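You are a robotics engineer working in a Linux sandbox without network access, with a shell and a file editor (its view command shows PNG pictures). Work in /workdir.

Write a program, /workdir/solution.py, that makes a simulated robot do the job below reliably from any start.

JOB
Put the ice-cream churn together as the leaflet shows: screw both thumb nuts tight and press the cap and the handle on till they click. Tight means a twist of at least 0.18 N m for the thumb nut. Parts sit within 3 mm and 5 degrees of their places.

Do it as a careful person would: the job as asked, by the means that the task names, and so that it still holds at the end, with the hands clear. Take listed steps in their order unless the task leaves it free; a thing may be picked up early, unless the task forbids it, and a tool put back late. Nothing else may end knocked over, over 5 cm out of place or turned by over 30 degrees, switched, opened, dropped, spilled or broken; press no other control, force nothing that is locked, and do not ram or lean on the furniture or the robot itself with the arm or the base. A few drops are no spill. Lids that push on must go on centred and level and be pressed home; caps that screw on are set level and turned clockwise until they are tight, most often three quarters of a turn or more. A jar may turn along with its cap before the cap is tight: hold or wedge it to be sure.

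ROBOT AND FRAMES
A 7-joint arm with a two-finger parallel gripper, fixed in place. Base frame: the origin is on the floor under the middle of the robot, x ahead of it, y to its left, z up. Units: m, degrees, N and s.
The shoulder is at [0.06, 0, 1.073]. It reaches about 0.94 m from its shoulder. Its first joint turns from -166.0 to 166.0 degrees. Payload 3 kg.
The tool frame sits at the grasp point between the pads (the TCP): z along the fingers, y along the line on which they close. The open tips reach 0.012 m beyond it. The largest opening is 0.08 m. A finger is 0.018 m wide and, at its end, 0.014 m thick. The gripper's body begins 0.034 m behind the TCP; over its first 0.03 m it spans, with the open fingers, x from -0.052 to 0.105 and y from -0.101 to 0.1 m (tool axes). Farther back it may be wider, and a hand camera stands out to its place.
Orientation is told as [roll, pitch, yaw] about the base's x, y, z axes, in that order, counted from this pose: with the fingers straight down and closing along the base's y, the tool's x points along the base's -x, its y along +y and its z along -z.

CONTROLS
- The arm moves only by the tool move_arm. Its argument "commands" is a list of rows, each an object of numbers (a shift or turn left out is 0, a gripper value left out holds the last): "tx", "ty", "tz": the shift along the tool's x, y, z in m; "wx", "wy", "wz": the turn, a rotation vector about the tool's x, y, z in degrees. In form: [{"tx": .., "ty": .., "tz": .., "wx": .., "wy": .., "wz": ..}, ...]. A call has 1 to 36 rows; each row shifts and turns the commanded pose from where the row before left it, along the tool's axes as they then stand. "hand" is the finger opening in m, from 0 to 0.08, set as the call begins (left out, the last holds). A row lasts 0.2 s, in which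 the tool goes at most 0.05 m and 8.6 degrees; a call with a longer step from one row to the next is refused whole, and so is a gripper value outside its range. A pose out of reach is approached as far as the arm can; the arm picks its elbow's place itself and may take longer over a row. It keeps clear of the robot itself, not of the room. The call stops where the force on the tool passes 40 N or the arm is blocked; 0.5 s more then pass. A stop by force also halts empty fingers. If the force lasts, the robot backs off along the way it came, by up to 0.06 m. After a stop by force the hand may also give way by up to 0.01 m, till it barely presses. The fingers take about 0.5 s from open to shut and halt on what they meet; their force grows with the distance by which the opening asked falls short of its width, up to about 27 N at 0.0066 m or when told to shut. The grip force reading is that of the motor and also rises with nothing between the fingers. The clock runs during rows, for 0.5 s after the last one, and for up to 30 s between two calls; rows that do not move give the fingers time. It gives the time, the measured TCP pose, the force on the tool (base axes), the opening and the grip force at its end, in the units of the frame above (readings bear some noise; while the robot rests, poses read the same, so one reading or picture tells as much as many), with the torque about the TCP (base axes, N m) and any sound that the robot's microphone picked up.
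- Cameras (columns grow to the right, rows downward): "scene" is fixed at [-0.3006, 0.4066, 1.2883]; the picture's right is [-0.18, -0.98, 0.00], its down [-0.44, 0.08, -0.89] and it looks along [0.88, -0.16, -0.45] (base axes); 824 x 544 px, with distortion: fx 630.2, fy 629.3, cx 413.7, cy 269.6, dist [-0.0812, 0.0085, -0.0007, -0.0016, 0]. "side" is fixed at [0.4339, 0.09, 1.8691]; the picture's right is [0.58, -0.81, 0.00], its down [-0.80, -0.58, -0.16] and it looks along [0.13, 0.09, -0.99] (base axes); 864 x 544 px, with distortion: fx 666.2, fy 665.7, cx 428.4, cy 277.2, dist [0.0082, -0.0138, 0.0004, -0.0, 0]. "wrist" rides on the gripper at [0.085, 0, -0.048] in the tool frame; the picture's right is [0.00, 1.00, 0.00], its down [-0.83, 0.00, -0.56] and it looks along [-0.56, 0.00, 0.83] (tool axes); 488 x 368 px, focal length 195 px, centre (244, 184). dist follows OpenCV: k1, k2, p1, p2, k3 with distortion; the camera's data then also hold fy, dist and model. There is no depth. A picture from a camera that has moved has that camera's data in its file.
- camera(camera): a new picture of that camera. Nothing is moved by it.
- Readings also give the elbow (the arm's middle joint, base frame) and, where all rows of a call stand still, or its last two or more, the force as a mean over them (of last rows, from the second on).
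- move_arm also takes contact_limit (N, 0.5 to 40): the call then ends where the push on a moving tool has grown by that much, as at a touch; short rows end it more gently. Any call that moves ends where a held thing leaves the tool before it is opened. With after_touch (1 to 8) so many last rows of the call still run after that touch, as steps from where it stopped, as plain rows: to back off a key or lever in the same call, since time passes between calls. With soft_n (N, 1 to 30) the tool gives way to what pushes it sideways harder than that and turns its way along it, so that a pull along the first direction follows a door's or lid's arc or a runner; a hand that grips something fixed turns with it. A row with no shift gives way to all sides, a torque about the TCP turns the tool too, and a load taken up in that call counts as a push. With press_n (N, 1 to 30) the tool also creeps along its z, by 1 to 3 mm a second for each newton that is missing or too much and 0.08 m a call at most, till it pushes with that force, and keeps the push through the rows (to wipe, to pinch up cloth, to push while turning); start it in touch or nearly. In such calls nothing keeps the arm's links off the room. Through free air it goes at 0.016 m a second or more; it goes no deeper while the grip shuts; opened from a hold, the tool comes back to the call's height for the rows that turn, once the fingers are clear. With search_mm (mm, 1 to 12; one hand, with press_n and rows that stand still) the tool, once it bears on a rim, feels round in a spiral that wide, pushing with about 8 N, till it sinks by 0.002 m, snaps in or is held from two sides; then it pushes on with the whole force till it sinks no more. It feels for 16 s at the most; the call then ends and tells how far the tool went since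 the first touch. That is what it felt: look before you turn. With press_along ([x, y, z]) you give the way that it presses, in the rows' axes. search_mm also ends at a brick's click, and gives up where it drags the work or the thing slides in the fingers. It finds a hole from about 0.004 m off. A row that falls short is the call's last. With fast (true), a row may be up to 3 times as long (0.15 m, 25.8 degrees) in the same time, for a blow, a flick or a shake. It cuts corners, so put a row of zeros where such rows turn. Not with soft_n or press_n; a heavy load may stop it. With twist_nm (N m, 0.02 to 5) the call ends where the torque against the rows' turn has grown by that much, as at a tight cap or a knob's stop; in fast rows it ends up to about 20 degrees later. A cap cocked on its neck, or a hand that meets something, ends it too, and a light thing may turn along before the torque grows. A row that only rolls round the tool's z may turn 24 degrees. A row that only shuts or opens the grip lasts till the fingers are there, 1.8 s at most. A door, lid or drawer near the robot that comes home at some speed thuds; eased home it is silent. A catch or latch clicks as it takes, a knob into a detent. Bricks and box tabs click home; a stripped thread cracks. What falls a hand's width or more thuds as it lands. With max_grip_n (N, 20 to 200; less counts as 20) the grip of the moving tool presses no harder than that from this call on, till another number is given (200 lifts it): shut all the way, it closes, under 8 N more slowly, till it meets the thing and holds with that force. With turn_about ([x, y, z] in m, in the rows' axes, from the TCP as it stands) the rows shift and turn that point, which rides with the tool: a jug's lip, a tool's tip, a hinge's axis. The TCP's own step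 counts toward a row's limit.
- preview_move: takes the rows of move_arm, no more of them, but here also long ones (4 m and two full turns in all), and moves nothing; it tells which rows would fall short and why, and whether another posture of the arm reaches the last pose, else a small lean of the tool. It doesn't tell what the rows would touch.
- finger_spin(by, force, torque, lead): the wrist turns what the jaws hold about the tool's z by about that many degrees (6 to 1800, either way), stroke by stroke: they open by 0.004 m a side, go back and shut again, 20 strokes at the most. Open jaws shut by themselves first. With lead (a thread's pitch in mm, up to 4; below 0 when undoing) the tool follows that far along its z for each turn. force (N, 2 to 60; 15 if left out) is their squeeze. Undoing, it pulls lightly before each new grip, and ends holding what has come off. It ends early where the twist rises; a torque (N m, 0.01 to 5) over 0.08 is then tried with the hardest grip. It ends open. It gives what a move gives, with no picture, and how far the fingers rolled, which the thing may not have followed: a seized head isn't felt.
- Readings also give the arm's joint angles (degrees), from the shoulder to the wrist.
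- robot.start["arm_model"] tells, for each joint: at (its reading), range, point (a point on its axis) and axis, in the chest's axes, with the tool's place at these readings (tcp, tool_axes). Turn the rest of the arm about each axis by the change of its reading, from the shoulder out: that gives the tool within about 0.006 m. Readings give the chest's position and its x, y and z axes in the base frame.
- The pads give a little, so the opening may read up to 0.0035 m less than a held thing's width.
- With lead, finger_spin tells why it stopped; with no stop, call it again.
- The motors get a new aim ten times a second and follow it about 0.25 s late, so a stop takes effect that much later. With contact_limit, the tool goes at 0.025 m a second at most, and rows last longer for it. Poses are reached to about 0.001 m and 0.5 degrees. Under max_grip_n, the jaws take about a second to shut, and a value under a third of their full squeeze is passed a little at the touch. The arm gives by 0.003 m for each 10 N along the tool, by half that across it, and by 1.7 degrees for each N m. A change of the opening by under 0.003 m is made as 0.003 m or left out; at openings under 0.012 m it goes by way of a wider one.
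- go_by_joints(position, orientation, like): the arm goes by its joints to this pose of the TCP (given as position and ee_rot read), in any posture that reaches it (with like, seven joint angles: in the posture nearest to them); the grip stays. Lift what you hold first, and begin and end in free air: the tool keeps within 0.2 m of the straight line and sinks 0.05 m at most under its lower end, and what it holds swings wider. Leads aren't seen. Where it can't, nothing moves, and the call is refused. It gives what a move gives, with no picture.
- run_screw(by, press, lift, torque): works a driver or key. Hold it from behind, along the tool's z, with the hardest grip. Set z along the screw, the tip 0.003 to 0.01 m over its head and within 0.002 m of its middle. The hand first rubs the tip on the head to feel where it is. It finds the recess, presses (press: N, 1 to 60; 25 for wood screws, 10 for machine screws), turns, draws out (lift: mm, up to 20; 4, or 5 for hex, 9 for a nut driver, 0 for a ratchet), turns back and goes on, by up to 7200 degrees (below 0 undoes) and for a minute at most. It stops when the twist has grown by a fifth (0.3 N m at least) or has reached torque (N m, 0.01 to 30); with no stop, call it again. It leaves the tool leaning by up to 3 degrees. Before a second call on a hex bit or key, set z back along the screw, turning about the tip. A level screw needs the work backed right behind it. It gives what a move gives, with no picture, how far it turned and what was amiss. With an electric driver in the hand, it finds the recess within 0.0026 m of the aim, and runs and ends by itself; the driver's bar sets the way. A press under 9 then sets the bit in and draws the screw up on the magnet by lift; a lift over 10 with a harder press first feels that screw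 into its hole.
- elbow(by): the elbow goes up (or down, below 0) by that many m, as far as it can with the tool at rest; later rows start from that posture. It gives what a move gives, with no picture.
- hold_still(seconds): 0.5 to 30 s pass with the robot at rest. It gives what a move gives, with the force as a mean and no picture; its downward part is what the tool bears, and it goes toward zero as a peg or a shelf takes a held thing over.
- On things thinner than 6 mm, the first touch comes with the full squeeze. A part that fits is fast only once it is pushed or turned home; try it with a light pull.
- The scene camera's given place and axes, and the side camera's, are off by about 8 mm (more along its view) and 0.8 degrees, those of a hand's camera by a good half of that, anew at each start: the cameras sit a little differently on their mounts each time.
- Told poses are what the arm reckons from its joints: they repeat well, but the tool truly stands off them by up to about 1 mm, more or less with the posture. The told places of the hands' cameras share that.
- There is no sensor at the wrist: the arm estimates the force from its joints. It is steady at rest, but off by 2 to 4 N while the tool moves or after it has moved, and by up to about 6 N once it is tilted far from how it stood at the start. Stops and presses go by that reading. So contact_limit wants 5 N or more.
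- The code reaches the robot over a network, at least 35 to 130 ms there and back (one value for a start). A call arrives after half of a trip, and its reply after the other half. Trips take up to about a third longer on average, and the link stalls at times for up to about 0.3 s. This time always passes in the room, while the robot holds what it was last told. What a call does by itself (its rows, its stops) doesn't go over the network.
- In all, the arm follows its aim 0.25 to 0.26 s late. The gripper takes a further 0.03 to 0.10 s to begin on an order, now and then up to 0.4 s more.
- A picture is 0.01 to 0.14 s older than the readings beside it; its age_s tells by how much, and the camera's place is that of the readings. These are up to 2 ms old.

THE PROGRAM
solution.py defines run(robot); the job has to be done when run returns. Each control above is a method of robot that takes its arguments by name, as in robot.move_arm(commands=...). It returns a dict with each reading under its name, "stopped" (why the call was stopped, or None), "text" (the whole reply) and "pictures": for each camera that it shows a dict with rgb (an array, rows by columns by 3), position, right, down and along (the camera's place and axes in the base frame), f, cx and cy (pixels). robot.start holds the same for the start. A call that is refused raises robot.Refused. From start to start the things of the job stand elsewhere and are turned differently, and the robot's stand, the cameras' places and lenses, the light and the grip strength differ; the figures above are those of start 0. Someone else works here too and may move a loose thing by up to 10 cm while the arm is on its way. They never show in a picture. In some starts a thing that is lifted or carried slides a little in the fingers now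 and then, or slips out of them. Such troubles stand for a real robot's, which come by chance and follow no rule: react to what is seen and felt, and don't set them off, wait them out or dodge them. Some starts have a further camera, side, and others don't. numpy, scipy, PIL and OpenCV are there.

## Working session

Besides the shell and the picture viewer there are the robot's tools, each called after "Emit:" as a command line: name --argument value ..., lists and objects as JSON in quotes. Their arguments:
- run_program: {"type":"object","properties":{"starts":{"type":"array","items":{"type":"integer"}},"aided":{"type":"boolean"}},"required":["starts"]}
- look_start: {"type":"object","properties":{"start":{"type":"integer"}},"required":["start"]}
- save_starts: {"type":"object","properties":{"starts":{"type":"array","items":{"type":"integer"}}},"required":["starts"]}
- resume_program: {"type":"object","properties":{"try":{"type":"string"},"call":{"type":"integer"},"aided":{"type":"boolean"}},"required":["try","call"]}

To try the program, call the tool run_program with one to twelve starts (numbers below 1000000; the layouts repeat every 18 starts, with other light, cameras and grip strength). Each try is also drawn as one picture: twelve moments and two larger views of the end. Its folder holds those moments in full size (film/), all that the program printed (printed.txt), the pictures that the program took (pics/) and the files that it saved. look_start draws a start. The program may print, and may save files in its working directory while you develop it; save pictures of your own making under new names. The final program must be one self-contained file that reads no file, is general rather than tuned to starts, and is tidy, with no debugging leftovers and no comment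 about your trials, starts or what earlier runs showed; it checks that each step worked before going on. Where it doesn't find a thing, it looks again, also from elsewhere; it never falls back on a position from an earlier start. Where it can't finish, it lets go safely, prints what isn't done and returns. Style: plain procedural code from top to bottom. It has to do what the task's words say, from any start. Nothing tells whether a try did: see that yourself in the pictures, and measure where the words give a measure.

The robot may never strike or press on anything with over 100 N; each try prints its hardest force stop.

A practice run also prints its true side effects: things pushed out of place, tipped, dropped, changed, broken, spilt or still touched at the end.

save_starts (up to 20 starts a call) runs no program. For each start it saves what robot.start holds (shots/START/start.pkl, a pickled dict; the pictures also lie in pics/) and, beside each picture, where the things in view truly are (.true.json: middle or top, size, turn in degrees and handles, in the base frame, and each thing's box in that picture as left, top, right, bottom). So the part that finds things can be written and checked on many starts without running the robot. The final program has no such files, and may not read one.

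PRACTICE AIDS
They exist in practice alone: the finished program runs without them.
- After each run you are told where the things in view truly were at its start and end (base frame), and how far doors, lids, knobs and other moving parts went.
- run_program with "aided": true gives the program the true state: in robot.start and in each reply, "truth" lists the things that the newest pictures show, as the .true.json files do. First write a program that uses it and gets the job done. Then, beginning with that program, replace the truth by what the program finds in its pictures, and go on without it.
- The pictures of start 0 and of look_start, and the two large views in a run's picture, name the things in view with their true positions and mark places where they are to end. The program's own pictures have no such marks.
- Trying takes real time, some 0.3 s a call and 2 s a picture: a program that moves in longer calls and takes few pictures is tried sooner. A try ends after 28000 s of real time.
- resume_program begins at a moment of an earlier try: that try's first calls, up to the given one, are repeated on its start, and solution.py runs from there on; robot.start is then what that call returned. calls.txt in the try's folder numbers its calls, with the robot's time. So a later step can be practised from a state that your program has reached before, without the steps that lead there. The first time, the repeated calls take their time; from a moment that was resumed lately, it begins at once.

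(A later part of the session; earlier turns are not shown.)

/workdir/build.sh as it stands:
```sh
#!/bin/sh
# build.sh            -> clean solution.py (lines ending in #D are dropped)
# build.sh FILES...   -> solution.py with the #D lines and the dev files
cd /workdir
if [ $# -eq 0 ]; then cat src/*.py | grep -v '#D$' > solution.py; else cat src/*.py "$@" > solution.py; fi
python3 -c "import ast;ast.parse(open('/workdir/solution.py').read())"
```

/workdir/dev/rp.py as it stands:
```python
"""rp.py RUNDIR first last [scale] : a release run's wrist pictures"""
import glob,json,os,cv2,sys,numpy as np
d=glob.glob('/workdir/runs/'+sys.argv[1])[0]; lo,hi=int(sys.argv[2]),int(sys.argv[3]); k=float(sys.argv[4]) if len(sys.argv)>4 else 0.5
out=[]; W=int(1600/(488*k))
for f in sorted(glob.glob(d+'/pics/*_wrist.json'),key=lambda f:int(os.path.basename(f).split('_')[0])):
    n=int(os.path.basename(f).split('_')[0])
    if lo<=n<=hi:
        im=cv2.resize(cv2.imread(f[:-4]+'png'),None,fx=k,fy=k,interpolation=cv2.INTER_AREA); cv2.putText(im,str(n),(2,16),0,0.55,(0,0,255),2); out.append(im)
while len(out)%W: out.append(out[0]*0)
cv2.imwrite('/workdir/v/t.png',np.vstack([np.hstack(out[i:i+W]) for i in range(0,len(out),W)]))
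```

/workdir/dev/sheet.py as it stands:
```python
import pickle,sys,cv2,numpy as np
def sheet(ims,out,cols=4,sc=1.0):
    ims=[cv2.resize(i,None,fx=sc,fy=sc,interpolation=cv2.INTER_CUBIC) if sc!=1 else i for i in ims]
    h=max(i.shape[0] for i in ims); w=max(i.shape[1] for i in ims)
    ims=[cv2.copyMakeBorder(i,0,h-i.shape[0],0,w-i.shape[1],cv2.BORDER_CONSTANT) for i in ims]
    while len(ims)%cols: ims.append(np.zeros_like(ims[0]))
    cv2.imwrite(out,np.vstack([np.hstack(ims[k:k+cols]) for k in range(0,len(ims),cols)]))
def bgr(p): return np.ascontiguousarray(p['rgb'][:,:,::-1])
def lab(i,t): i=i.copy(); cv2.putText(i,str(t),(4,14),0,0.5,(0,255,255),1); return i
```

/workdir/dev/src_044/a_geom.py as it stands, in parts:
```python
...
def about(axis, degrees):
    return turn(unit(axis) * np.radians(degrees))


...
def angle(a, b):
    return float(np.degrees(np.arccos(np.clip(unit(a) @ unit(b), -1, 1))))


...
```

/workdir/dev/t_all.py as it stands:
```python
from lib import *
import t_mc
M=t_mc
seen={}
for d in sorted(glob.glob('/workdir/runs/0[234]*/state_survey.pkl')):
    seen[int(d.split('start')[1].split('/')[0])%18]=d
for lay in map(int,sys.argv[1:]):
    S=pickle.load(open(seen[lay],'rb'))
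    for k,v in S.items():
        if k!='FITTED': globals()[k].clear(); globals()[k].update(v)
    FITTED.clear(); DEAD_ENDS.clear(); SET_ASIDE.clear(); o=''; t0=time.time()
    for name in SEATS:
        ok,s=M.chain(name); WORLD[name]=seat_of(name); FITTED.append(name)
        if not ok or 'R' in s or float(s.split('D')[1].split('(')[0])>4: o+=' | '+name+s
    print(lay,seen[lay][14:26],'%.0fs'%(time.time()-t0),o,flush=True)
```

```bash
cd /workdir/dev; cat >> lib.py <<'E'
def swing(a, b):
    axis = np.cross(a, b)
    if norm(axis) < 1e-9: axis = np.cross(a, [0.6, 0.8, 0.01])
    return about(axis, angle(a, b))
E
export OMP_NUM_THREADS=1; (timeout 560 python3 t_all.py $(seq 0 17) > /tmp/new.txt 2>&1 &  SRC=/workdir/dev/src_044 timeout 560 python3 t_all.py $(seq 0 17) > /tmp/old.txt 2>&1; wait); cat /tmp/new.txt; echo; diff <(sed 's/ [0-9]*s / /' /tmp/old.txt) <(sed 's/ [0-9]*s / /' /tmp/new.txt)
```

```text
0 030_start54/ 29s  | lid D6(40>40) | crank R3(w9 -12>25 t0) D2(0>0) | handle D8(31>-55)
1 037_start73/ 33s  | lid D6(39>40) | nut 2 R8(w28 -22>15 t90) D6(45>-45) | handle R11(w26 3>74 t16) D0(0>0)
2 037_start74/ 18s  | lid D7(32>40) | handle D5(43>-45)
3 043_start93/ 44s  | lid D8(32>40) | bridge D5(1>0) | nut 1 drag30[290. 146.] aside handle R7(w26 -12>55 t0) aside crank R2(w9 -2>0 t0) D6(-21>-25)
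4 031_start58/ 21s  | lid D8(33>40) | crank D5(11>10) | cap D8(28>-65) | handle D6(45>-45)
5 031_start59/ 21s  | lid D6(31>40) | handle R9(w26 -0>-15 t90) D6(35>-55)
6 037_start78/ 25s  | lid D6(40>40) | bridge R7(w38 -15>-15 t0) D3(0>0) | handle D8(27>-60)
7 024_start25/ 25s  | lid D6(40>40) | handle D5(50>-40)
8 030_start62/ 46s  | lid D6(40>40) | nut 2 R9(w28 2>0 t90) D7(45>-45) | crank D6(16>15) | cap R14(w19 51>-25 t100) D14(30>-70) | handle D10(35>-50)
9 037_start81/ 19s  | lid D7(33>40) | bridge D5(6>0) | handle D13(-26>65)
10 043_start100 19s  | lid D6(34>40) | crank R1(w9 -1>0 t0) D2(0>0) | handle D7(26>-60)
11 031_start65/ 37s  | lid D6(40>40) | bush NONE | handle D5(46>-40)
12 031_start66/ 45s  | can D5(15>25) | lid D7(34>40) | nut 1 D5(18>15) | nut 2 R8(w28 25>20 t90) D5(40>-50) | crank R1(w9 1>0 t0) D2(0>0) | handle D13(19>-75)
13 043_start103 22s  | lid D8(32>40) | handle D12(-27>65)
14 043_start104 28s  | lid D5(24>40) | handle D7(14>-75)

2c2
< 1 037_start73/  | lid D6(39>40) | nut 2 R9(w28 -17>20 t90) D6(45>-45) | handle R11(w26 3>74 t16) D0(0>0)
---
> 1 037_start73/  | lid D6(39>40) | nut 2 R8(w28 -22>15 t90) D6(45>-45) | handle R11(w26 3>74 t16) D0(0>0)
```

```bash
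cd /workdir/dev; export OMP_NUM_THREADS=1; (timeout 560 python3 t_all.py 15 > /tmp/a.txt 2>&1 &  timeout 560 python3 t_all.py 16 17 > /tmp/b.txt 2>&1; wait); cat /tmp/a.txt /tmp/b.txt; grep -n 'bush' ../runs/031_start65/log.txt | cut -c1-200 | head -20
```

```text
15 043_start105 250s  | lid D7(31>40) | bridge drag60[266. 114.] drag30[241. 110.] drag30[216. 114.] drag30[190. 113.] R13(w38 -7>-5 t0) D3(0>0) | handle R11(w26 -3>69 t16) D0(0>0)
16 043_start106 28s  | lid D6(40>40) | handle D6(21>-65)
17 031_start71/ 20s  | lid D7(29>40) | handle D7(12>-75)
15:[61 c150 p15] survey bush 0.26 [759.3 325.6 754.7] t91.0 h-52 y37.3 | err [ 82.7 288.3  -5.5] true t0 y-42.0
17:drops {'dasher': ('hover', 0.27597041900421654), 'bush': ('travel', 0.7638647338844828), 'cap': ('travel', 0.48123935636313886)}
111:[996 c210 p78] measured bush 0.18 [762.3 324.5 753. ] t87.2 h-59 y30.9 | err [ 84.6 286.5  -6.4] true t0 y-42.0
112:[996 c215 p78] searched bush 0.25 [701.2 406.3 751.9] t85.3 h-144 y135.8 | err [  9.8 371.1  -7.2] true t0 y-42.0
113:[1018 c217 p81] measured bush 0.22 [702.3 394.7 753.4] t83.3 h139 y173.3 | err [ 11.4 372.5  -5.4] true t0 y-42.0
114:[1018 c224 p81] searched bush 0.26 [738.8 353.5 753.2] t80.2 h-143 y130.5 | err [ 47.6 318.2  -5. ] true t0 y-42.0
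115:[1043 c226 p84] measured bush 0.19 [739.7 354.9 751.6] t87.5 h-147 y123.5 | err [ 47.9 320.2  -7.9] true t0 y-42.0
116:[1043 c230 p84] searched bush 0.25 [734.6 351.9 752.4] t83.3 h-143 y-76.8 | err [ 43.3 316.6  -6.4] true t0 y-42.0
117:[1064 c232 p87] measured bush 0.20 [735.7 351.1 752.1] t84.4 h-142 y-68.8 | err [ 44.5 315.7  -6.8] true t0 y-42.0
118:[1064 c237 p87] searched bush 0.23 [740.2 346.5 758.6] t81.0 h-140 y-85.8 | err [ 49.2 310.9   0.2] true t0 y-42.0
119:[1103 c252 p95] find again bush 0.32 [777.7 306.8 753.4] t77.6 h143 y84.2 | err [ 86.4 283.9  -4.3] true t0 y-42.0
120:[1133 c254 p98] measured bush 0.11 [775.2 307.4 751.2] t85.0 h155 y-163.8 | err [ 82.7 282.8  -7.9] true t0 y-42.0
121:[1133 c259 p98] searched bush 0.23 [764.8 314.4 751.7] t86.3 h-60 y-136.5 | err [ 87.1 276.3  -7.6] true t0 y-42.0
122:bush: the bush could not be measured; trying again
124:[1174 c274 p106] find again bush 0.30 [778.1 306.3 752.2] t75.6 h142 y91.4 | err [ 87.1 283.6  -5.2] true t0 y-42.0
125:[1203 c276 p109] measured bush 0.10 [775.1 314.6 747.6] t41.1 h-156 y-67.6 | err [ 85.8 282.8  -4.5] true t0 y-42.0
126:[1203 c281 p109] searched bush 0.22 [715.1 347.1 744.3] t44.2 h36 y-15.9 | err [ 37.9 322.4  -8.2] true t0 y-42.0
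127:[1243 c297 p117] find again bush 0.30 [777.4 307.7 749.8] t67.4 h144 y176.8 | err [ 86.6 284.5  -6.2] true t0 y-42.0
128:[1273 c299 p120] measured bush 0.22 [762.2 325.2 752.4] t86.3 h-60 y-56.1 | err [ 84.4 287.1  -6.9] true t0 y-42.0
129:[1273 c303 p120] searched bush 0.24 [783.5 340.4 773. ] t94.6 h-53 y-148.0 | err [106.7 303.   12.2] true t0 y-42.0
```

```bash
cd /workdir; ./build.sh; awk 'length>100' solution.py; grep -c '#D' solution.py
```

```text
0
```

Emit:
run_program --starts '[114,115,116,117,118,119]' --aided false

```text
start 114: the program ran to its end; ended at 1355 s after 628 calls; force stops 0; side effects: none; picture: runs/045_start114/film.png
truly, at the start (base frame, m): churn tub middle [0.552, 0.487, 0.829], turned -40.0 degrees; churn can middle [0.369, 0.372, 0.796], turned 169.0 degrees; churn dasher middle [0.315, 0.723, 0.843], turned -49.0 degrees; can lid middle [0.189, 0.579, 0.764], turned -141.0 degrees; churn bridge middle [0.841, 0.192, 0.746], turned -141.0 degrees; white bush middle [0.743, 0.212, 0.76], turned -45.0 degrees; red crank middle [0.467, 0.278, 0.755], turned -35.0 degrees; thumb nut middle [0.676, 0.14, 0.758], turned 167.0 degrees; thumb nut middle [0.585, 0.272, 0.758], turned 57.0 degrees; shaft cap middle [0.621, 0.153, 0.758], turned 26.0 degrees; crank handle middle [0.642, 0.106, 0.762], turned 80.0 degrees; crank board middle [0.672, 0.24, 0.75], turned -45.0 degrees
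truly, at the end (base frame, m): churn tub middle [0.552, 0.486, 0.829], turned -40.0 degrees; churn can middle [0.551, 0.487, 0.81], turned 148.0 degrees; churn dasher middle [0.552, 0.487, 0.851], turned -40.0 degrees; can lid middle [0.552, 0.487, 0.872], turned -126.0 degrees; churn bridge middle [0.553, 0.486, 0.898], turned -40.0 degrees; white bush middle [0.553, 0.486, 0.904], turned -25.0 degrees; red crank middle [0.576, 0.467, 0.929], turned -40.0 degrees; thumb nut middle [0.627, 0.424, 0.912], turned 158.0 degrees; thumb nut middle [0.476, 0.549, 0.912], turned 67.0 degrees; shaft cap middle [0.554, 0.486, 0.943], turned 57.0 degrees; crank handle middle [0.601, 0.446, 0.944], turned -29.0 degrees; leaflet middle [0.715, 0.692, 0.873], turned -56.0 degrees; crank board middle [0.672, 0.24, 0.75], turned -45.0 degrees
The churn is put together.

start 115: the program ran to its end; ended at 1606 s after 792 calls; force stops 0; side effects: none; picture: runs/045_start115/film.png
truly, at the start (base frame, m): churn tub middle [0.562, 0.396, 0.829], turned -54.0 degrees; churn can middle [0.465, 0.214, 0.796], turned 94.0 degrees; churn dasher middle [0.345, 0.633, 0.843], turned -48.0 degrees; can lid middle [0.261, 0.423, 0.764], turned -113.0 degrees; churn bridge middle [0.846, 0.244, 0.753], turned 21.0 degrees; white bush middle [0.778, 0.106, 0.76], turned -45.0 degrees; red crank middle [0.585, 0.141, 0.765], turned 46.0 degrees; thumb nut middle [0.686, 0.266, 0.758], turned -165.0 degrees; thumb nut middle [0.766, 0.309, 0.748], turned -67.0 degrees; shaft cap middle [0.764, -0.002, 0.748], turned 79.0 degrees; crank handle middle [0.694, 0.029, 0.762], turned 27.0 degrees
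truly, at the end (base frame, m): churn tub middle [0.561, 0.396, 0.829], turned -53.0 degrees; churn can middle [0.56, 0.397, 0.81], turned 126.0 degrees; churn dasher middle [0.56, 0.396, 0.851], turned -54.0 degrees; can lid middle [0.56, 0.396, 0.872], turned -170.0 degrees; churn bridge middle [0.56, 0.397, 0.898], turned 127.0 degrees; white bush middle [0.56, 0.396, 0.905], turned -21.0 degrees; red crank middle [0.577, 0.371, 0.929], turned -54.0 degrees; thumb nut middle [0.619, 0.318, 0.912], turned -172.0 degrees; thumb nut middle [0.502, 0.475, 0.912], turned -78.0 degrees; shaft cap middle [0.56, 0.395, 0.943], turned 74.0 degrees; crank handle middle [0.596, 0.344, 0.944], turned -93.0 degrees; leaflet middle [0.767, 0.607, 0.873], turned -31.0 degrees; crank board middle [0.707, 0.134, 0.75], turned -45.0 degrees; dasher board middle [0.319, 0.55, 0.752], turned -48.0 degrees
bridge: it is no longer where it was; trying again
handle: it did not go home; trying again
The churn is put together.

start 116: the program ran to its end; ended at 1604 s after 727 calls; force stops 0; side effects: none; picture: runs/045_start116/film.png
truly, at the start (base frame, m): churn tub middle [0.545, 0.344, 0.829], turned -48.0 degrees; churn can middle [0.466, 0.573, 0.796], turned 132.0 degrees; churn dasher middle [0.313, 0.545, 0.843], turned -47.0 degrees; can lid middle [0.314, 0.262, 0.754], turned 141.0 degrees; churn bridge middle [0.821, 0.187, 0.753], turned 51.0 degrees; white bush middle [0.731, 0.074, 0.76], turned -44.0 degrees; red crank middle [0.765, 0.313, 0.755], turned -47.0 degrees; thumb nut middle [0.516, 0.155, 0.754], turned 43.0 degrees; thumb nut middle [0.629, -0.046, 0.758], turned 111.0 degrees; shaft cap middle [0.575, -0.038, 0.748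], turned -119.0 degrees; crank handle middle [0.445, 0.126, 0.752], turned -32.0 degrees
truly, at the end (base frame, m): churn tub middle [0.545, 0.343, 0.829], turned -48.0 degrees; churn can middle [0.544, 0.344, 0.81], turned 109.0 degrees; churn dasher middle [0.544, 0.344, 0.851], turned -47.0 degrees; can lid middle [0.545, 0.344, 0.872], turned 150.0 degrees; churn bridge middle [0.546, 0.343, 0.898], turned 132.0 degrees; white bush middle [0.545, 0.344, 0.905], turned -15.0 degrees; red crank middle [0.565, 0.321, 0.929], turned -47.0 degrees; thumb nut middle [0.479, 0.416, 0.912], turned -26.0 degrees; thumb nut middle [0.611, 0.271, 0.912], turned 118.0 degrees; shaft cap middle [0.545, 0.343, 0.943], turned 121.0 degrees; crank handle middle [0.587, 0.298, 0.944], turned -29.0 degrees; crank board middle [0.66, 0.102, 0.75], turned -44.0 degrees; leaflet middle [0.759, 0.561, 0.873], turned -41.0 degrees; dasher board middle [0.288, 0.462, 0.752], turned -47.0 degrees
The churn is put together.

start 117: the program ran to its end; ended at 1689 s after 818 calls; force stops 0; side effects: none; picture: runs/045_start117/film.png
truly, at the start (base frame, m): churn tub middle [0.562, 0.382, 0.829], turned -56.0 degrees; churn can middle [0.383, 0.296, 0.796], turned 23.0 degrees; churn dasher middle [0.337, 0.634, 0.843], turned -39.0 degrees; can lid middle [0.196, 0.619, 0.761], turned -45.0 degrees; churn bridge middle [0.774, 0.201, 0.756], turned -45.0 degrees; white bush middle [0.778, 0.106, 0.76], turned -45.0 degrees; red crank middle [0.765, -0.056, 0.755], turned 90.0 degrees; thumb nut middle [0.865, 0.211, 0.748], turned 168.0 degrees; thumb nut middle [0.486, 0.163, 0.748], turned -76.0 degrees; shaft cap middle [0.429, 0.187,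 0.748], turned -92.0 degrees; crank handle middle [0.552, 0.174, 0.752], turned -14.0 degrees
truly, at the end (base frame, m): churn tub middle [0.562, 0.381, 0.829], turned -57.0 degrees; churn can middle [0.562, 0.382, 0.81], turned 55.0 degrees; churn dasher middle [0.562, 0.382, 0.851], turned -57.0 degrees; can lid middle [0.562, 0.382, 0.872], turned -30.0 degrees; churn bridge middle [0.562, 0.381, 0.898], turned -57.0 degrees; white bush middle [0.563, 0.382, 0.905], turned -10.0 degrees; red crank middle [0.58, 0.356, 0.929], turned -57.0 degrees; thumb nut middle [0.615, 0.299, 0.912], turned 167.0 degrees; thumb nut middle [0.508, 0.463, 0.912], turned -73.0 degrees; shaft cap middle [0.563, 0.381, 0.943], turned -80.0 degrees; crank handle middle [0.597, 0.329, 0.944], turned -89.0 degrees; leaflet middle [0.776, 0.592, 0.873], turned -52.0 degrees; crank board middle [0.707, 0.134, 0.75], turned -45.0 degrees; dasher board middle [0.324, 0.547, 0.752], turned -39.0 degrees
lid: the arm was stopped on its way; trying again
crank: the arm was stopped on its way; trying again
The churn is put together.

start 118: the program ran to its end; ended at 1443 s after 689 calls; force stops 0; side effects: none; picture: runs/045_start118/film.png
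truly, at the start (base frame, m): churn tub middle [0.567, 0.389, 0.829], turned -48.0 degrees; churn can middle [0.27, 0.407, 0.806], turned 101.0 degrees; churn dasher middle [0.36, 0.598, 0.843], turned -44.0 degrees; can lid middle [0.163, 0.513, 0.76], turned 128.0 degrees; churn bridge middle [0.778, 0.23, 0.756], turned -115.0 degrees; white bush middle [0.784, 0.108, 0.76], turned -35.0 degrees; red crank middle [0.543, 0.132, 0.755], turned 56.0 degrees; thumb nut middle [0.436, 0.197, 0.748], turned 103.0 degrees; thumb nut middle [0.656, 0.012, 0.758], turned 36.0 degrees; shaft cap middle [0.773, 0.022, 0.758], turned 67.0 degrees; crank handle middle [0.743, -0.034, 0.762], turned 50.0 degrees; dasher board middle [0.339, 0.512, 0.752], turned -44.0 degrees
truly, at the end (base frame, m): churn tub middle [0.566, 0.388, 0.829], turned -48.0 degrees; churn can middle [0.565, 0.389, 0.81], turned 99.0 degrees; churn dasher middle [0.565, 0.389, 0.851], turned -48.0 degrees; can lid middle [0.566, 0.39, 0.872], turned 124.0 degrees; churn bridge middle [0.566, 0.389, 0.898], turned -48.0 degrees; white bush middle [0.566, 0.39, 0.905], turned -5.0 degrees; red crank middle [0.586, 0.367, 0.929], turned -48.0 degrees; thumb nut middle [0.5, 0.462, 0.912], turned 103.0 degrees; thumb nut middle [0.631, 0.315, 0.912], turned 37.0 degrees; shaft cap middle [0.566, 0.389, 0.943], turned 74.0 degrees; crank handle middle [0.607, 0.343, 0.944], turned -40.0 degrees; leaflet middle [0.788, 0.614, 0.873], turned -55.0 degrees; dasher board middle [0.339, 0.512, 0.752], turned -44.0 degrees; crank board middle [0.71, 0.124, 0.75], turned -35.0 degrees
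The churn is put together.

start 119: the program ran to its end; ended at 1369 s after 632 calls; force stops 0; side effects: none; picture: runs/045_start119/film.png
truly, at the start (base frame, m): churn tub middle [0.486, 0.314, 0.829], turned -43.0 degrees; churn can middle [0.265, 0.39, 0.806], turned -42.0 degrees; churn dasher middle [0.246, 0.514, 0.843], turned -42.0 degrees; can lid middle [0.31, 0.207, 0.754], turned -159.0 degrees; churn bridge middle [0.753, 0.184, 0.746], turned 119.0 degrees; white bush middle [0.683, 0.029, 0.76], turned -42.0 degrees; red crank middle [0.426, 0.081, 0.755], turned -83.0 degrees; thumb nut middle [0.494, -0.032, 0.75], turned 134.0 degrees; thumb nut middle [0.776, -0.005, 0.748], turned -33.0 degrees; shaft cap middle [0.709, -0.103, 0.748], turned -113.0 degrees; crank handle middle [0.58, 0.185, 0.762], turned -134.0 degrees; crank board middle [0.611, 0.053, 0.75], turned -42.0 degrees; leaflet middle [0.708, 0.523, 0.873], turned -54.0 degrees; dasher board middle [0.23, 0.428, 0.752], turned -42.0 degrees
truly, at the end (base frame, m): churn tub middle [0.484, 0.313, 0.829], turned -42.0 degrees; churn can middle [0.483, 0.314, 0.81], turned -124.0 degrees; churn dasher middle [0.484, 0.313, 0.851], turned -42.0 degrees; can lid middle [0.484, 0.313, 0.872], turned 137.0 degrees; churn bridge middle [0.485, 0.313, 0.898], turned 137.0 degrees; white bush middle [0.485, 0.313, 0.905], turned -1.0 degrees; red crank middle [0.507, 0.292, 0.929], turned -42.0 degrees; thumb nut middle [0.412, 0.379, 0.912], turned 173.0 degrees; thumb nut middle [0.557, 0.247, 0.912], turned -39.0 degrees; shaft cap middle [0.485, 0.312, 0.943], turned -67.0 degrees; crank handle middle [0.531, 0.27, 0.944], turned -32.0 degrees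; leaflet middle [0.708, 0.523, 0.873], turned -54.0 degrees; crank board middle [0.611, 0.052, 0.75], turned -42.0 degrees; dasher board middle [0.23, 0.428, 0.752], turned -42.0 degrees
The churn is put together.
```

View /workdir/runs/045_start117/film.png

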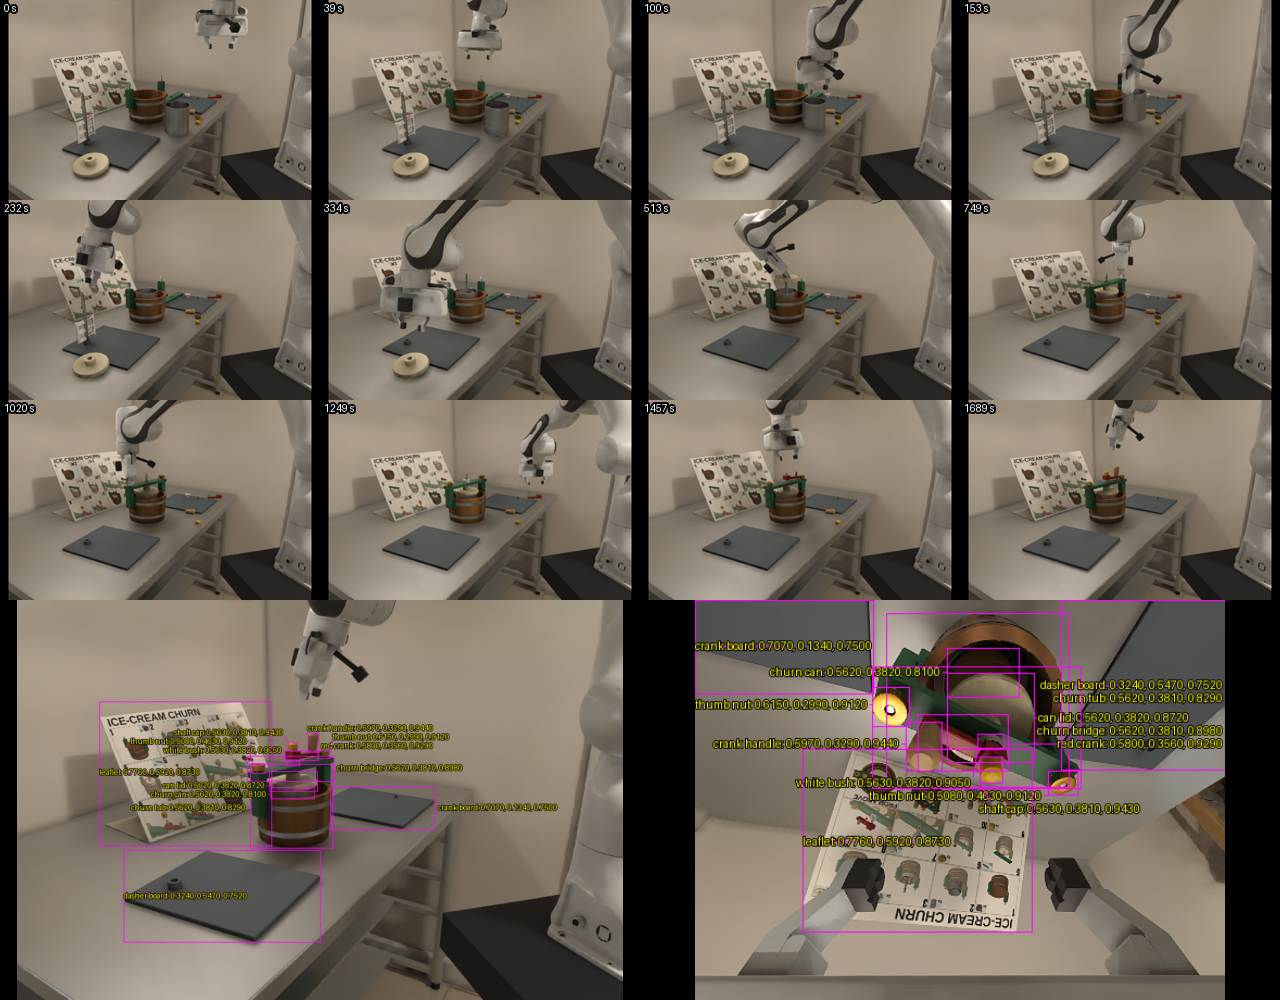

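```bash
cd /workdir; python3 dev/rp.py 045_start117 150 290 0.4; cp v/t.png v/a.png; python3 dev/rp.py 045_start117 560 740 0.4; cp v/t.png v/b.png; ls runs/045_start115/pics | tail -2;  python3 dev/rp.py 045_start115 715 900 0.4; cp v/t.png v/c.png
```

```text
847_wrist.json
847_wrist.png
```

View /workdir/v/a.png

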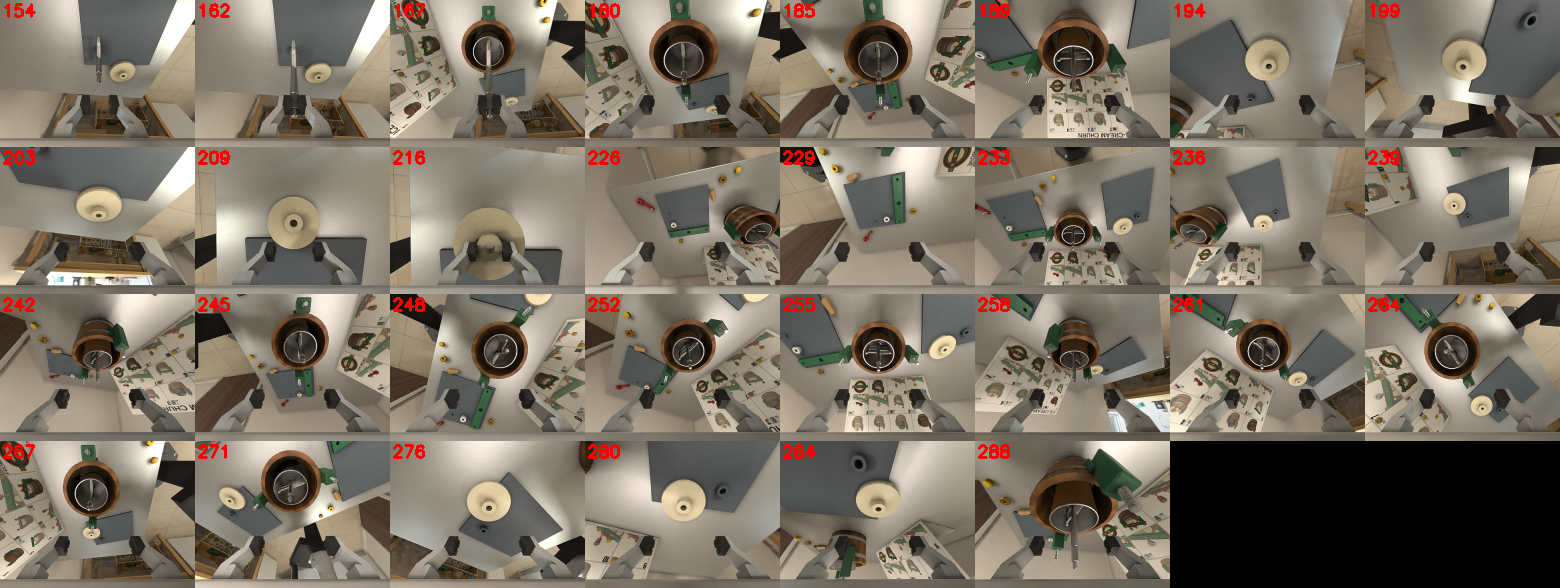

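View /workdir/v/b.png

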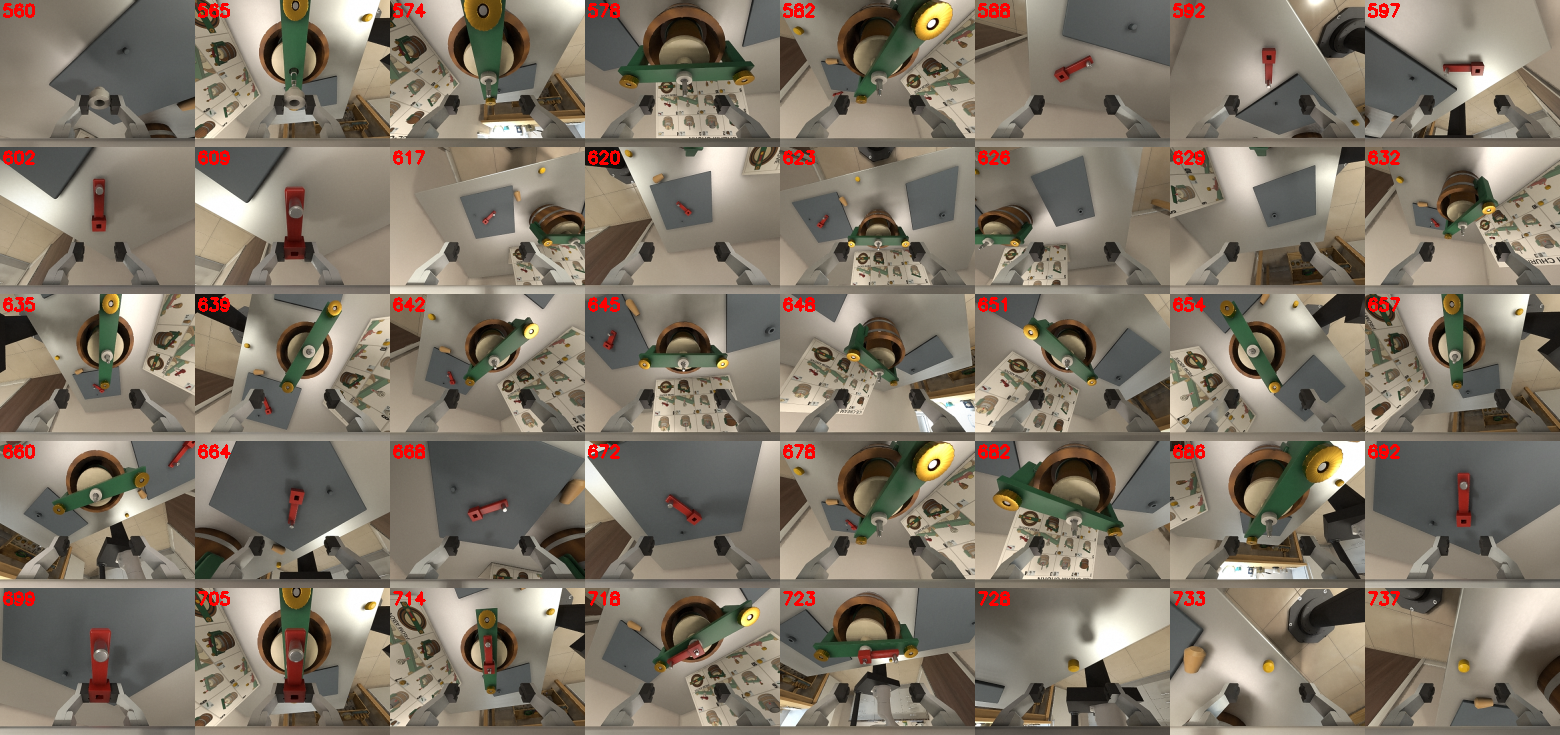

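View /workdir/v/c.png

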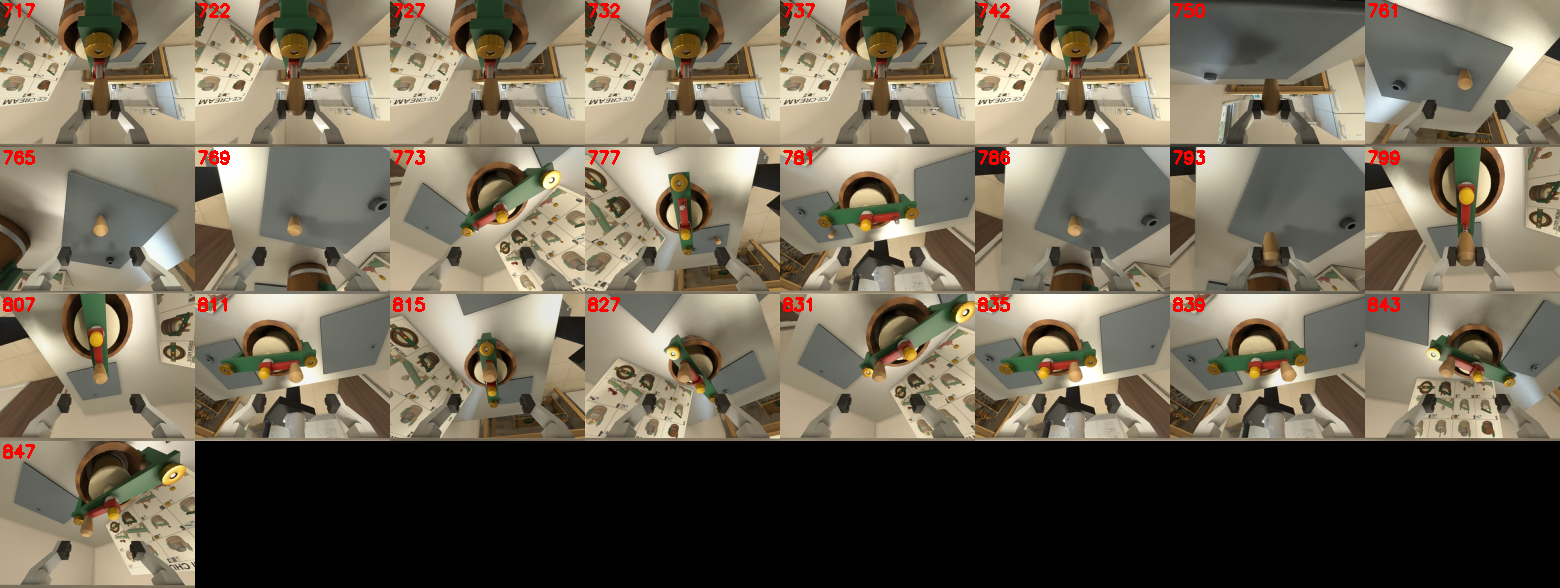

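Emit:
run_program --starts '[120,121,122,123,124,125]' --aided false

```text
start 120: the program ran to its end; ended at 1841 s after 823 calls; force stops 0; side effects: none; picture: runs/046_start120/film.png
truly, at the start (base frame, m): churn tub middle [0.509, 0.31, 0.829], turned -47.0 degrees; churn can middle [0.213, 0.266, 0.803], turned 49.0 degrees; churn dasher middle [0.271, 0.536, 0.843], turned -50.0 degrees; can lid middle [0.084, 0.474, 0.761], turned -140.0 degrees; churn bridge middle [0.844, 0.159, 0.746], turned 123.0 degrees; white bush middle [0.707, 0.035, 0.76], turned -45.0 degrees; red crank middle [0.578, -0.101, 0.755], turned -47.0 degrees; thumb nut middle [0.299, 0.182, 0.748], turned 170.0 degrees; thumb nut middle [0.757, -0.005, 0.754], turned 43.0 degrees; shaft cap middle [0.421, 0.112, 0.748], turned 48.0 degrees; crank handle middle [0.415, 0.061, 0.752], turned -83.0 degrees; crank board middle [0.636, 0.064, 0.75], turned -45.0 degrees
truly, at the end (base frame, m): churn tub middle [0.475, 0.347, 0.829], turned -44.0 degrees; churn can middle [0.474, 0.348, 0.81], turned 71.0 degrees; churn dasher middle [0.474, 0.348, 0.851], turned -43.0 degrees; can lid middle [0.475, 0.348, 0.872], turned 153.0 degrees; churn bridge middle [0.476, 0.347, 0.898], turned 136.0 degrees; white bush middle [0.475, 0.348, 0.904], turned -5.0 degrees; red crank middle [0.496, 0.327, 0.929], turned -43.0 degrees; thumb nut middle [0.546, 0.279, 0.912], turned 139.0 degrees; thumb nut middle [0.404, 0.414, 0.912], turned 6.0 degrees; shaft cap middle [0.475, 0.348, 0.943], turned 70.0 degrees; crank handle middle [0.52, 0.305, 0.945], turned -41.0 degrees; leaflet middle [0.731, 0.522, 0.873], turned -52.0 degrees; dasher board middle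 [0.242, 0.453, 0.752], turned -50.0 degrees; crank board middle [0.636, 0.064, 0.75], turned -45.0 degrees
lid: it is no longer where it was; trying again
The churn is put together.

start 121: the program ran to its end; ended at 1984 s after 1022 calls; force stops 0; side effects: none; picture: runs/046_start121/film.png
truly, at the start (base frame, m): churn tub middle [0.509, 0.289, 0.829], turned -47.0 degrees; churn can middle [0.302, 0.233, 0.802], turned 55.0 degrees; churn dasher middle [0.298, 0.5, 0.843], turned -44.0 degrees; can lid middle [0.16, 0.479, 0.762], turned -116.0 degrees; churn bridge middle [0.829, 0.072, 0.753], turned 176.0 degrees; white bush middle [0.729, -0.02, 0.76], turned -48.0 degrees; red crank middle [0.704, -0.102, 0.765], turned 131.0 degrees; thumb nut middle [0.716, 0.233, 0.748], turned -49.0 degrees; thumb nut middle [0.373, 0.139, 0.748], turned -103.0 degrees; shaft cap middle [0.501, 0.045, 0.748], turned -19.0 degrees; crank handle middle [0.461, 0.022, 0.752], turned -179.0 degrees; dasher board middle [0.279, 0.415, 0.752], turned -44.0 degrees
truly, at the end (base frame, m): churn tub middle [0.508, 0.289, 0.829], turned -46.0 degrees; churn can middle [0.508, 0.29, 0.81], turned 52.0 degrees; churn dasher middle [0.508, 0.29, 0.851], turned -45.0 degrees; can lid middle [0.509, 0.289, 0.872], turned 4.0 degrees; churn bridge middle [0.509, 0.289, 0.898], turned 133.0 degrees; white bush middle [0.509, 0.289, 0.905], turned -18.0 degrees; red crank middle [0.53, 0.268, 0.929], turned -45.0 degrees; thumb nut middle [0.576, 0.218, 0.912], turned -63.0 degrees; thumb nut middle [0.441, 0.36, 0.912], turned -74.0 degrees; shaft cap middle [0.51, 0.289, 0.943], turned -16.0 degrees; crank handle middle [0.553, 0.244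, 0.944], turned -49.0 degrees; leaflet middle [0.746, 0.519, 0.873], turned -29.0 degrees; crank board middle [0.66, 0.011, 0.75], turned -48.0 degrees; dasher board middle [0.279, 0.415, 0.752], turned -44.0 degrees
lid: the arm was stopped on its way; trying again
nut 2: the arm was stopped on its way; trying again
crank: the arm was stopped on its way; trying again
crank: the arm was stopped on its way; trying again
The churn is put together.

start 122: the program ran to its end; ended at 1433 s after 647 calls; force stops 0; side effects: none; picture: runs/046_start122/film.png
truly, at the start (base frame, m): churn tub middle [0.549, 0.274, 0.829], turned -52.0 degrees; churn can middle [0.455, 0.502, 0.802], turned -45.0 degrees; churn dasher middle [0.346, 0.505, 0.843], turned -54.0 degrees; can lid middle [0.239, 0.294, 0.761], turned 56.0 degrees; churn bridge middle [0.797, 0.141, 0.756], turned -39.0 degrees; white bush middle [0.778, 0.035, 0.76], turned -45.0 degrees; red crank middle [0.75, -0.115, 0.76], turned 101.0 degrees; thumb nut middle [0.357, 0.231, 0.748], turned -68.0 degrees; thumb nut middle [0.725, 0.009, 0.758], turned 162.0 degrees; shaft cap middle [0.559, -0.01, 0.748], turned -172.0 degrees; crank handle middle [0.785, -0.019, 0.762], turned 114.0 degrees; dasher board middle [0.312, 0.424, 0.752], turned -54.0 degrees
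truly, at the end (base frame, m): churn tub middle [0.547, 0.274, 0.829], turned -51.0 degrees; churn can middle [0.547, 0.275, 0.81], turned -102.0 degrees; churn dasher middle [0.548, 0.275, 0.851], turned -50.0 degrees; can lid middle [0.548, 0.274, 0.872], turned 47.0 degrees; churn bridge middle [0.548, 0.274, 0.898], turned -51.0 degrees; white bush middle [0.548, 0.274, 0.905], turned -23.0 degrees; red crank middle [0.568, 0.251, 0.929], turned -50.0 degrees; thumb nut middle [0.609, 0.197, 0.912], turned -108.0 degrees; thumb nut middle [0.486, 0.35, 0.912], turned -172.0 degrees; shaft cap middle [0.549, 0.274, 0.943], turned -120.0 degrees; crank handle middle [0.589, 0.226, 0.944], turned -63.0 degrees; crank board middle [0.707, 0.063, 0.75], turned -45.0 degrees; leaflet middle [0.779, 0.522, 0.873], turned -47.0 degrees; dasher board middle [0.312, 0.424, 0.752], turned -54.0 degrees
The churn is put together.

start 123: the program ran to its end; ended at 2153 s after 980 calls; force stops 0; side effects: none; picture: runs/046_start123/film.png
truly, at the start (base frame, m): churn tub middle [0.545, 0.43, 0.829], turned -41.0 degrees; churn can middle [0.281, 0.543, 0.806], turned 52.0 degrees; churn dasher middle [0.301, 0.673, 0.843], turned -38.0 degrees; can lid middle [0.161, 0.623, 0.762], turned 164.0 degrees; churn bridge middle [0.868, 0.326, 0.746], turned 125.0 degrees; white bush middle [0.778, 0.177, 0.76], turned -45.0 degrees; red crank middle [0.595, 0.159, 0.765], turned -171.0 degrees; thumb nut middle [0.752, 0.239, 0.758], turned -57.0 degrees; thumb nut middle [0.627, 0.051, 0.748], turned 55.0 degrees; shaft cap middle [0.742, 0.083, 0.758], turned 108.0 degrees; crank handle middle [0.79, 0.277, 0.762], turned -16.0 degrees
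truly, at the end (base frame, m): churn tub middle [0.546, 0.429, 0.829], turned -41.0 degrees; churn can middle [0.545, 0.43, 0.81], turned 27.0 degrees; churn dasher middle [0.545, 0.43, 0.851], turned -39.0 degrees; can lid middle [0.545, 0.429, 0.872], turned -170.0 degrees; churn bridge middle [0.546, 0.43, 0.898], turned 139.0 degrees; white bush middle [0.546, 0.429, 0.905], turned -16.0 degrees; red crank middle [0.569, 0.41, 0.929], turned -39.0 degrees; thumb nut middle [0.62, 0.365, 0.912], turned -65.0 degrees; thumb nut middle [0.472, 0.493, 0.912], turned 86.0 degrees; shaft cap middle [0.546, 0.429, 0.943], turned -142.0 degrees; crank handle middle [0.594, 0.389, 0.944], turned -31.0 degrees; crank board middle [0.707, 0.205, 0.75], turned -45.0 degrees; leaflet middle [0.789, 0.648, 0.873], turned -41.0 degrees; dasher board middle [0.29, 0.586, 0.752], turned -38.0 degrees
dasher: the arm was stopped on its way; trying again
The churn is put together.

start 124: the program ran to its end; ended at 1449 s after 656 calls; force stops 0; side effects: none; picture: runs/046_start124/film.png
truly, at the start (base frame, m): churn tub middle [0.461, 0.311, 0.829], turned -48.0 degrees; churn can middle [0.309, 0.221, 0.796], turned -114.0 degrees; churn dasher middle [0.266, 0.542, 0.843], turned -49.0 degrees; can lid middle [0.235, 0.411, 0.764], turned -153.0 degrees; churn bridge middle [0.742, -0.109, 0.746], turned 21.0 degrees; white bush middle [0.707, 0.035, 0.76], turned -45.0 degrees; red crank middle [0.393, 0.147, 0.755], turned 35.0 degrees; thumb nut middle [0.638, -0.06, 0.758], turned 37.0 degrees; thumb nut middle [0.786, 0.153, 0.748], turned 162.0 degrees; shaft cap middle [0.59, 0.018, 0.758], turned -110.0 degrees; crank handle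 middle [0.676, 0.242, 0.752], turned -91.0 degrees; crank board middle [0.636, 0.064, 0.75], turned -45.0 degrees; dasher board middle [0.238, 0.459, 0.752], turned -49.0 degrees; leaflet middle [0.697, 0.499, 0.873], turned -48.0 degrees
truly, at the end (base frame, m): churn tub middle [0.46, 0.31, 0.829], turned -48.0 degrees; churn can middle [0.46, 0.312, 0.81], turned -117.0 degrees; churn dasher middle [0.461, 0.311, 0.851], turned -47.0 degrees; can lid middle [0.461, 0.311, 0.872], turned 121.0 degrees; churn bridge middle [0.461, 0.311, 0.898], turned 132.0 degrees; white bush middle [0.461, 0.311, 0.905], turned -5.0 degrees; red crank middle [0.482, 0.289, 0.929], turned -47.0 degrees; thumb nut middle [0.394, 0.383, 0.912], turned 61.0 degrees; thumb nut middle [0.526, 0.238, 0.912], turned 170.0 degrees; shaft cap middle [0.462, 0.311, 0.943], turned -74.0 degrees; crank handle middle [0.504, 0.266, 0.944], turned -9.0 degrees; leaflet middle [0.697, 0.499, 0.873], turned -48.0 degrees; dasher board middle [0.238, 0.459, 0.752], turned -49.0 degrees; crank board middle [0.636, 0.064, 0.75], turned -45.0 degrees
The churn is put together.

start 125: the program ran to its end; ended at 1353 s after 548 calls; force stops 0; side effects: none; picture: runs/046_start125/film.png
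truly, at the start (base frame, m): churn tub middle [0.534, 0.353, 0.829], turned -44.0 degrees; churn can middle [0.282, 0.334, 0.806], turned -10.0 degrees; churn dasher middle [0.316, 0.57, 0.843], turned -44.0 degrees; can lid middle [0.177, 0.524, 0.764], turned 11.0 degrees; churn bridge middle [0.737, 0.192, 0.756], turned -69.0 degrees; white bush middle [0.734, 0.063, 0.76], turned -51.0 degrees; red crank middle [0.578, -0.017, 0.763], turned 63.0 degrees; thumb nut middle [0.768, -0.04, 0.748], turned -133.0 degrees; thumb nut middle [0.608, -0.054, 0.752], turned -41.0 degrees; shaft cap middle [0.829, 0.089, 0.758], turned -49.0 degrees; crank handle middle [0.844, 0.033, 0.752], turned -180.0 degrees; dasher board middle [0.297, 0.485, 0.752], turned -44.0 degrees
truly, at the end (base frame, m): churn tub middle [0.535, 0.351, 0.829], turned -44.0 degrees; churn can middle [0.536, 0.352, 0.81], turned 18.0 degrees; churn dasher middle [0.536, 0.351, 0.851], turned -45.0 degrees; can lid middle [0.536, 0.351, 0.872], turned 100.0 degrees; churn bridge middle [0.536, 0.351, 0.898], turned -44.0 degrees; white bush middle [0.734, 0.063, 0.76], turned -51.0 degrees; red crank middle [0.578, -0.017, 0.763], turned 63.0 degrees; thumb nut middle [0.605, 0.282, 0.912], turned -128.0 degrees; thumb nut middle [0.63, 0.331, 0.748], turned 80.0 degrees; shaft cap middle [0.829, 0.089, 0.758], turned -49.0 degrees; crank handle middle [0.844, 0.033, 0.752], turned -180.0 degrees; leaflet middle [0.74, 0.531, 0.873], turned -25.0 degrees
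nut 2: the arm was stopped on its way; trying again
nut 2: it can't be taken where it lies; trying again
nut 2: it can't be taken where it lies; trying again
nut 2: it can't be taken where it lies; trying again
nut 2: it can't be taken where it lies; trying again
nut 2: it can't be taken where it lies; trying again
nut 2: it can't be taken where it lies; trying again
Stopped: the nut 2 could not be fitted. Not done: nut 2, bush, crank, cap, handle.
```

View /workdir/runs/046_start125/film.png

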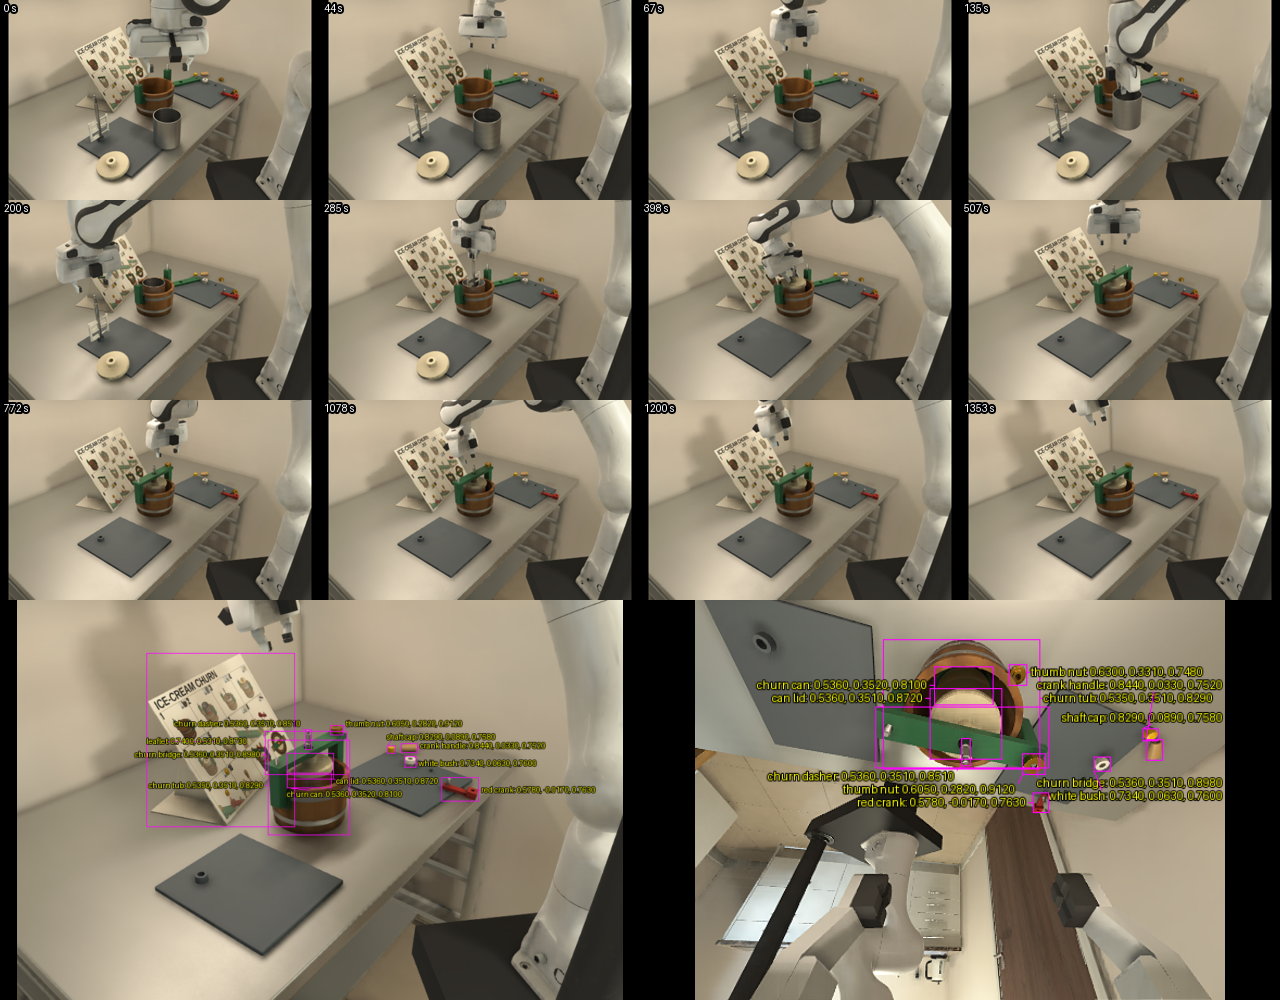

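```bash
cd /workdir; cp solution.py dev/release_046.py; cp -r src dev/src_046; grep finger_spin runs/046_start125/calls.txt; python3 dev/rp.py 046_start125 335 470 0.4
```

```text
303 628.5 s finger_spin
304 680.4 s finger_spin
305 732.0 s finger_spin
307 755.5 s finger_spin
```

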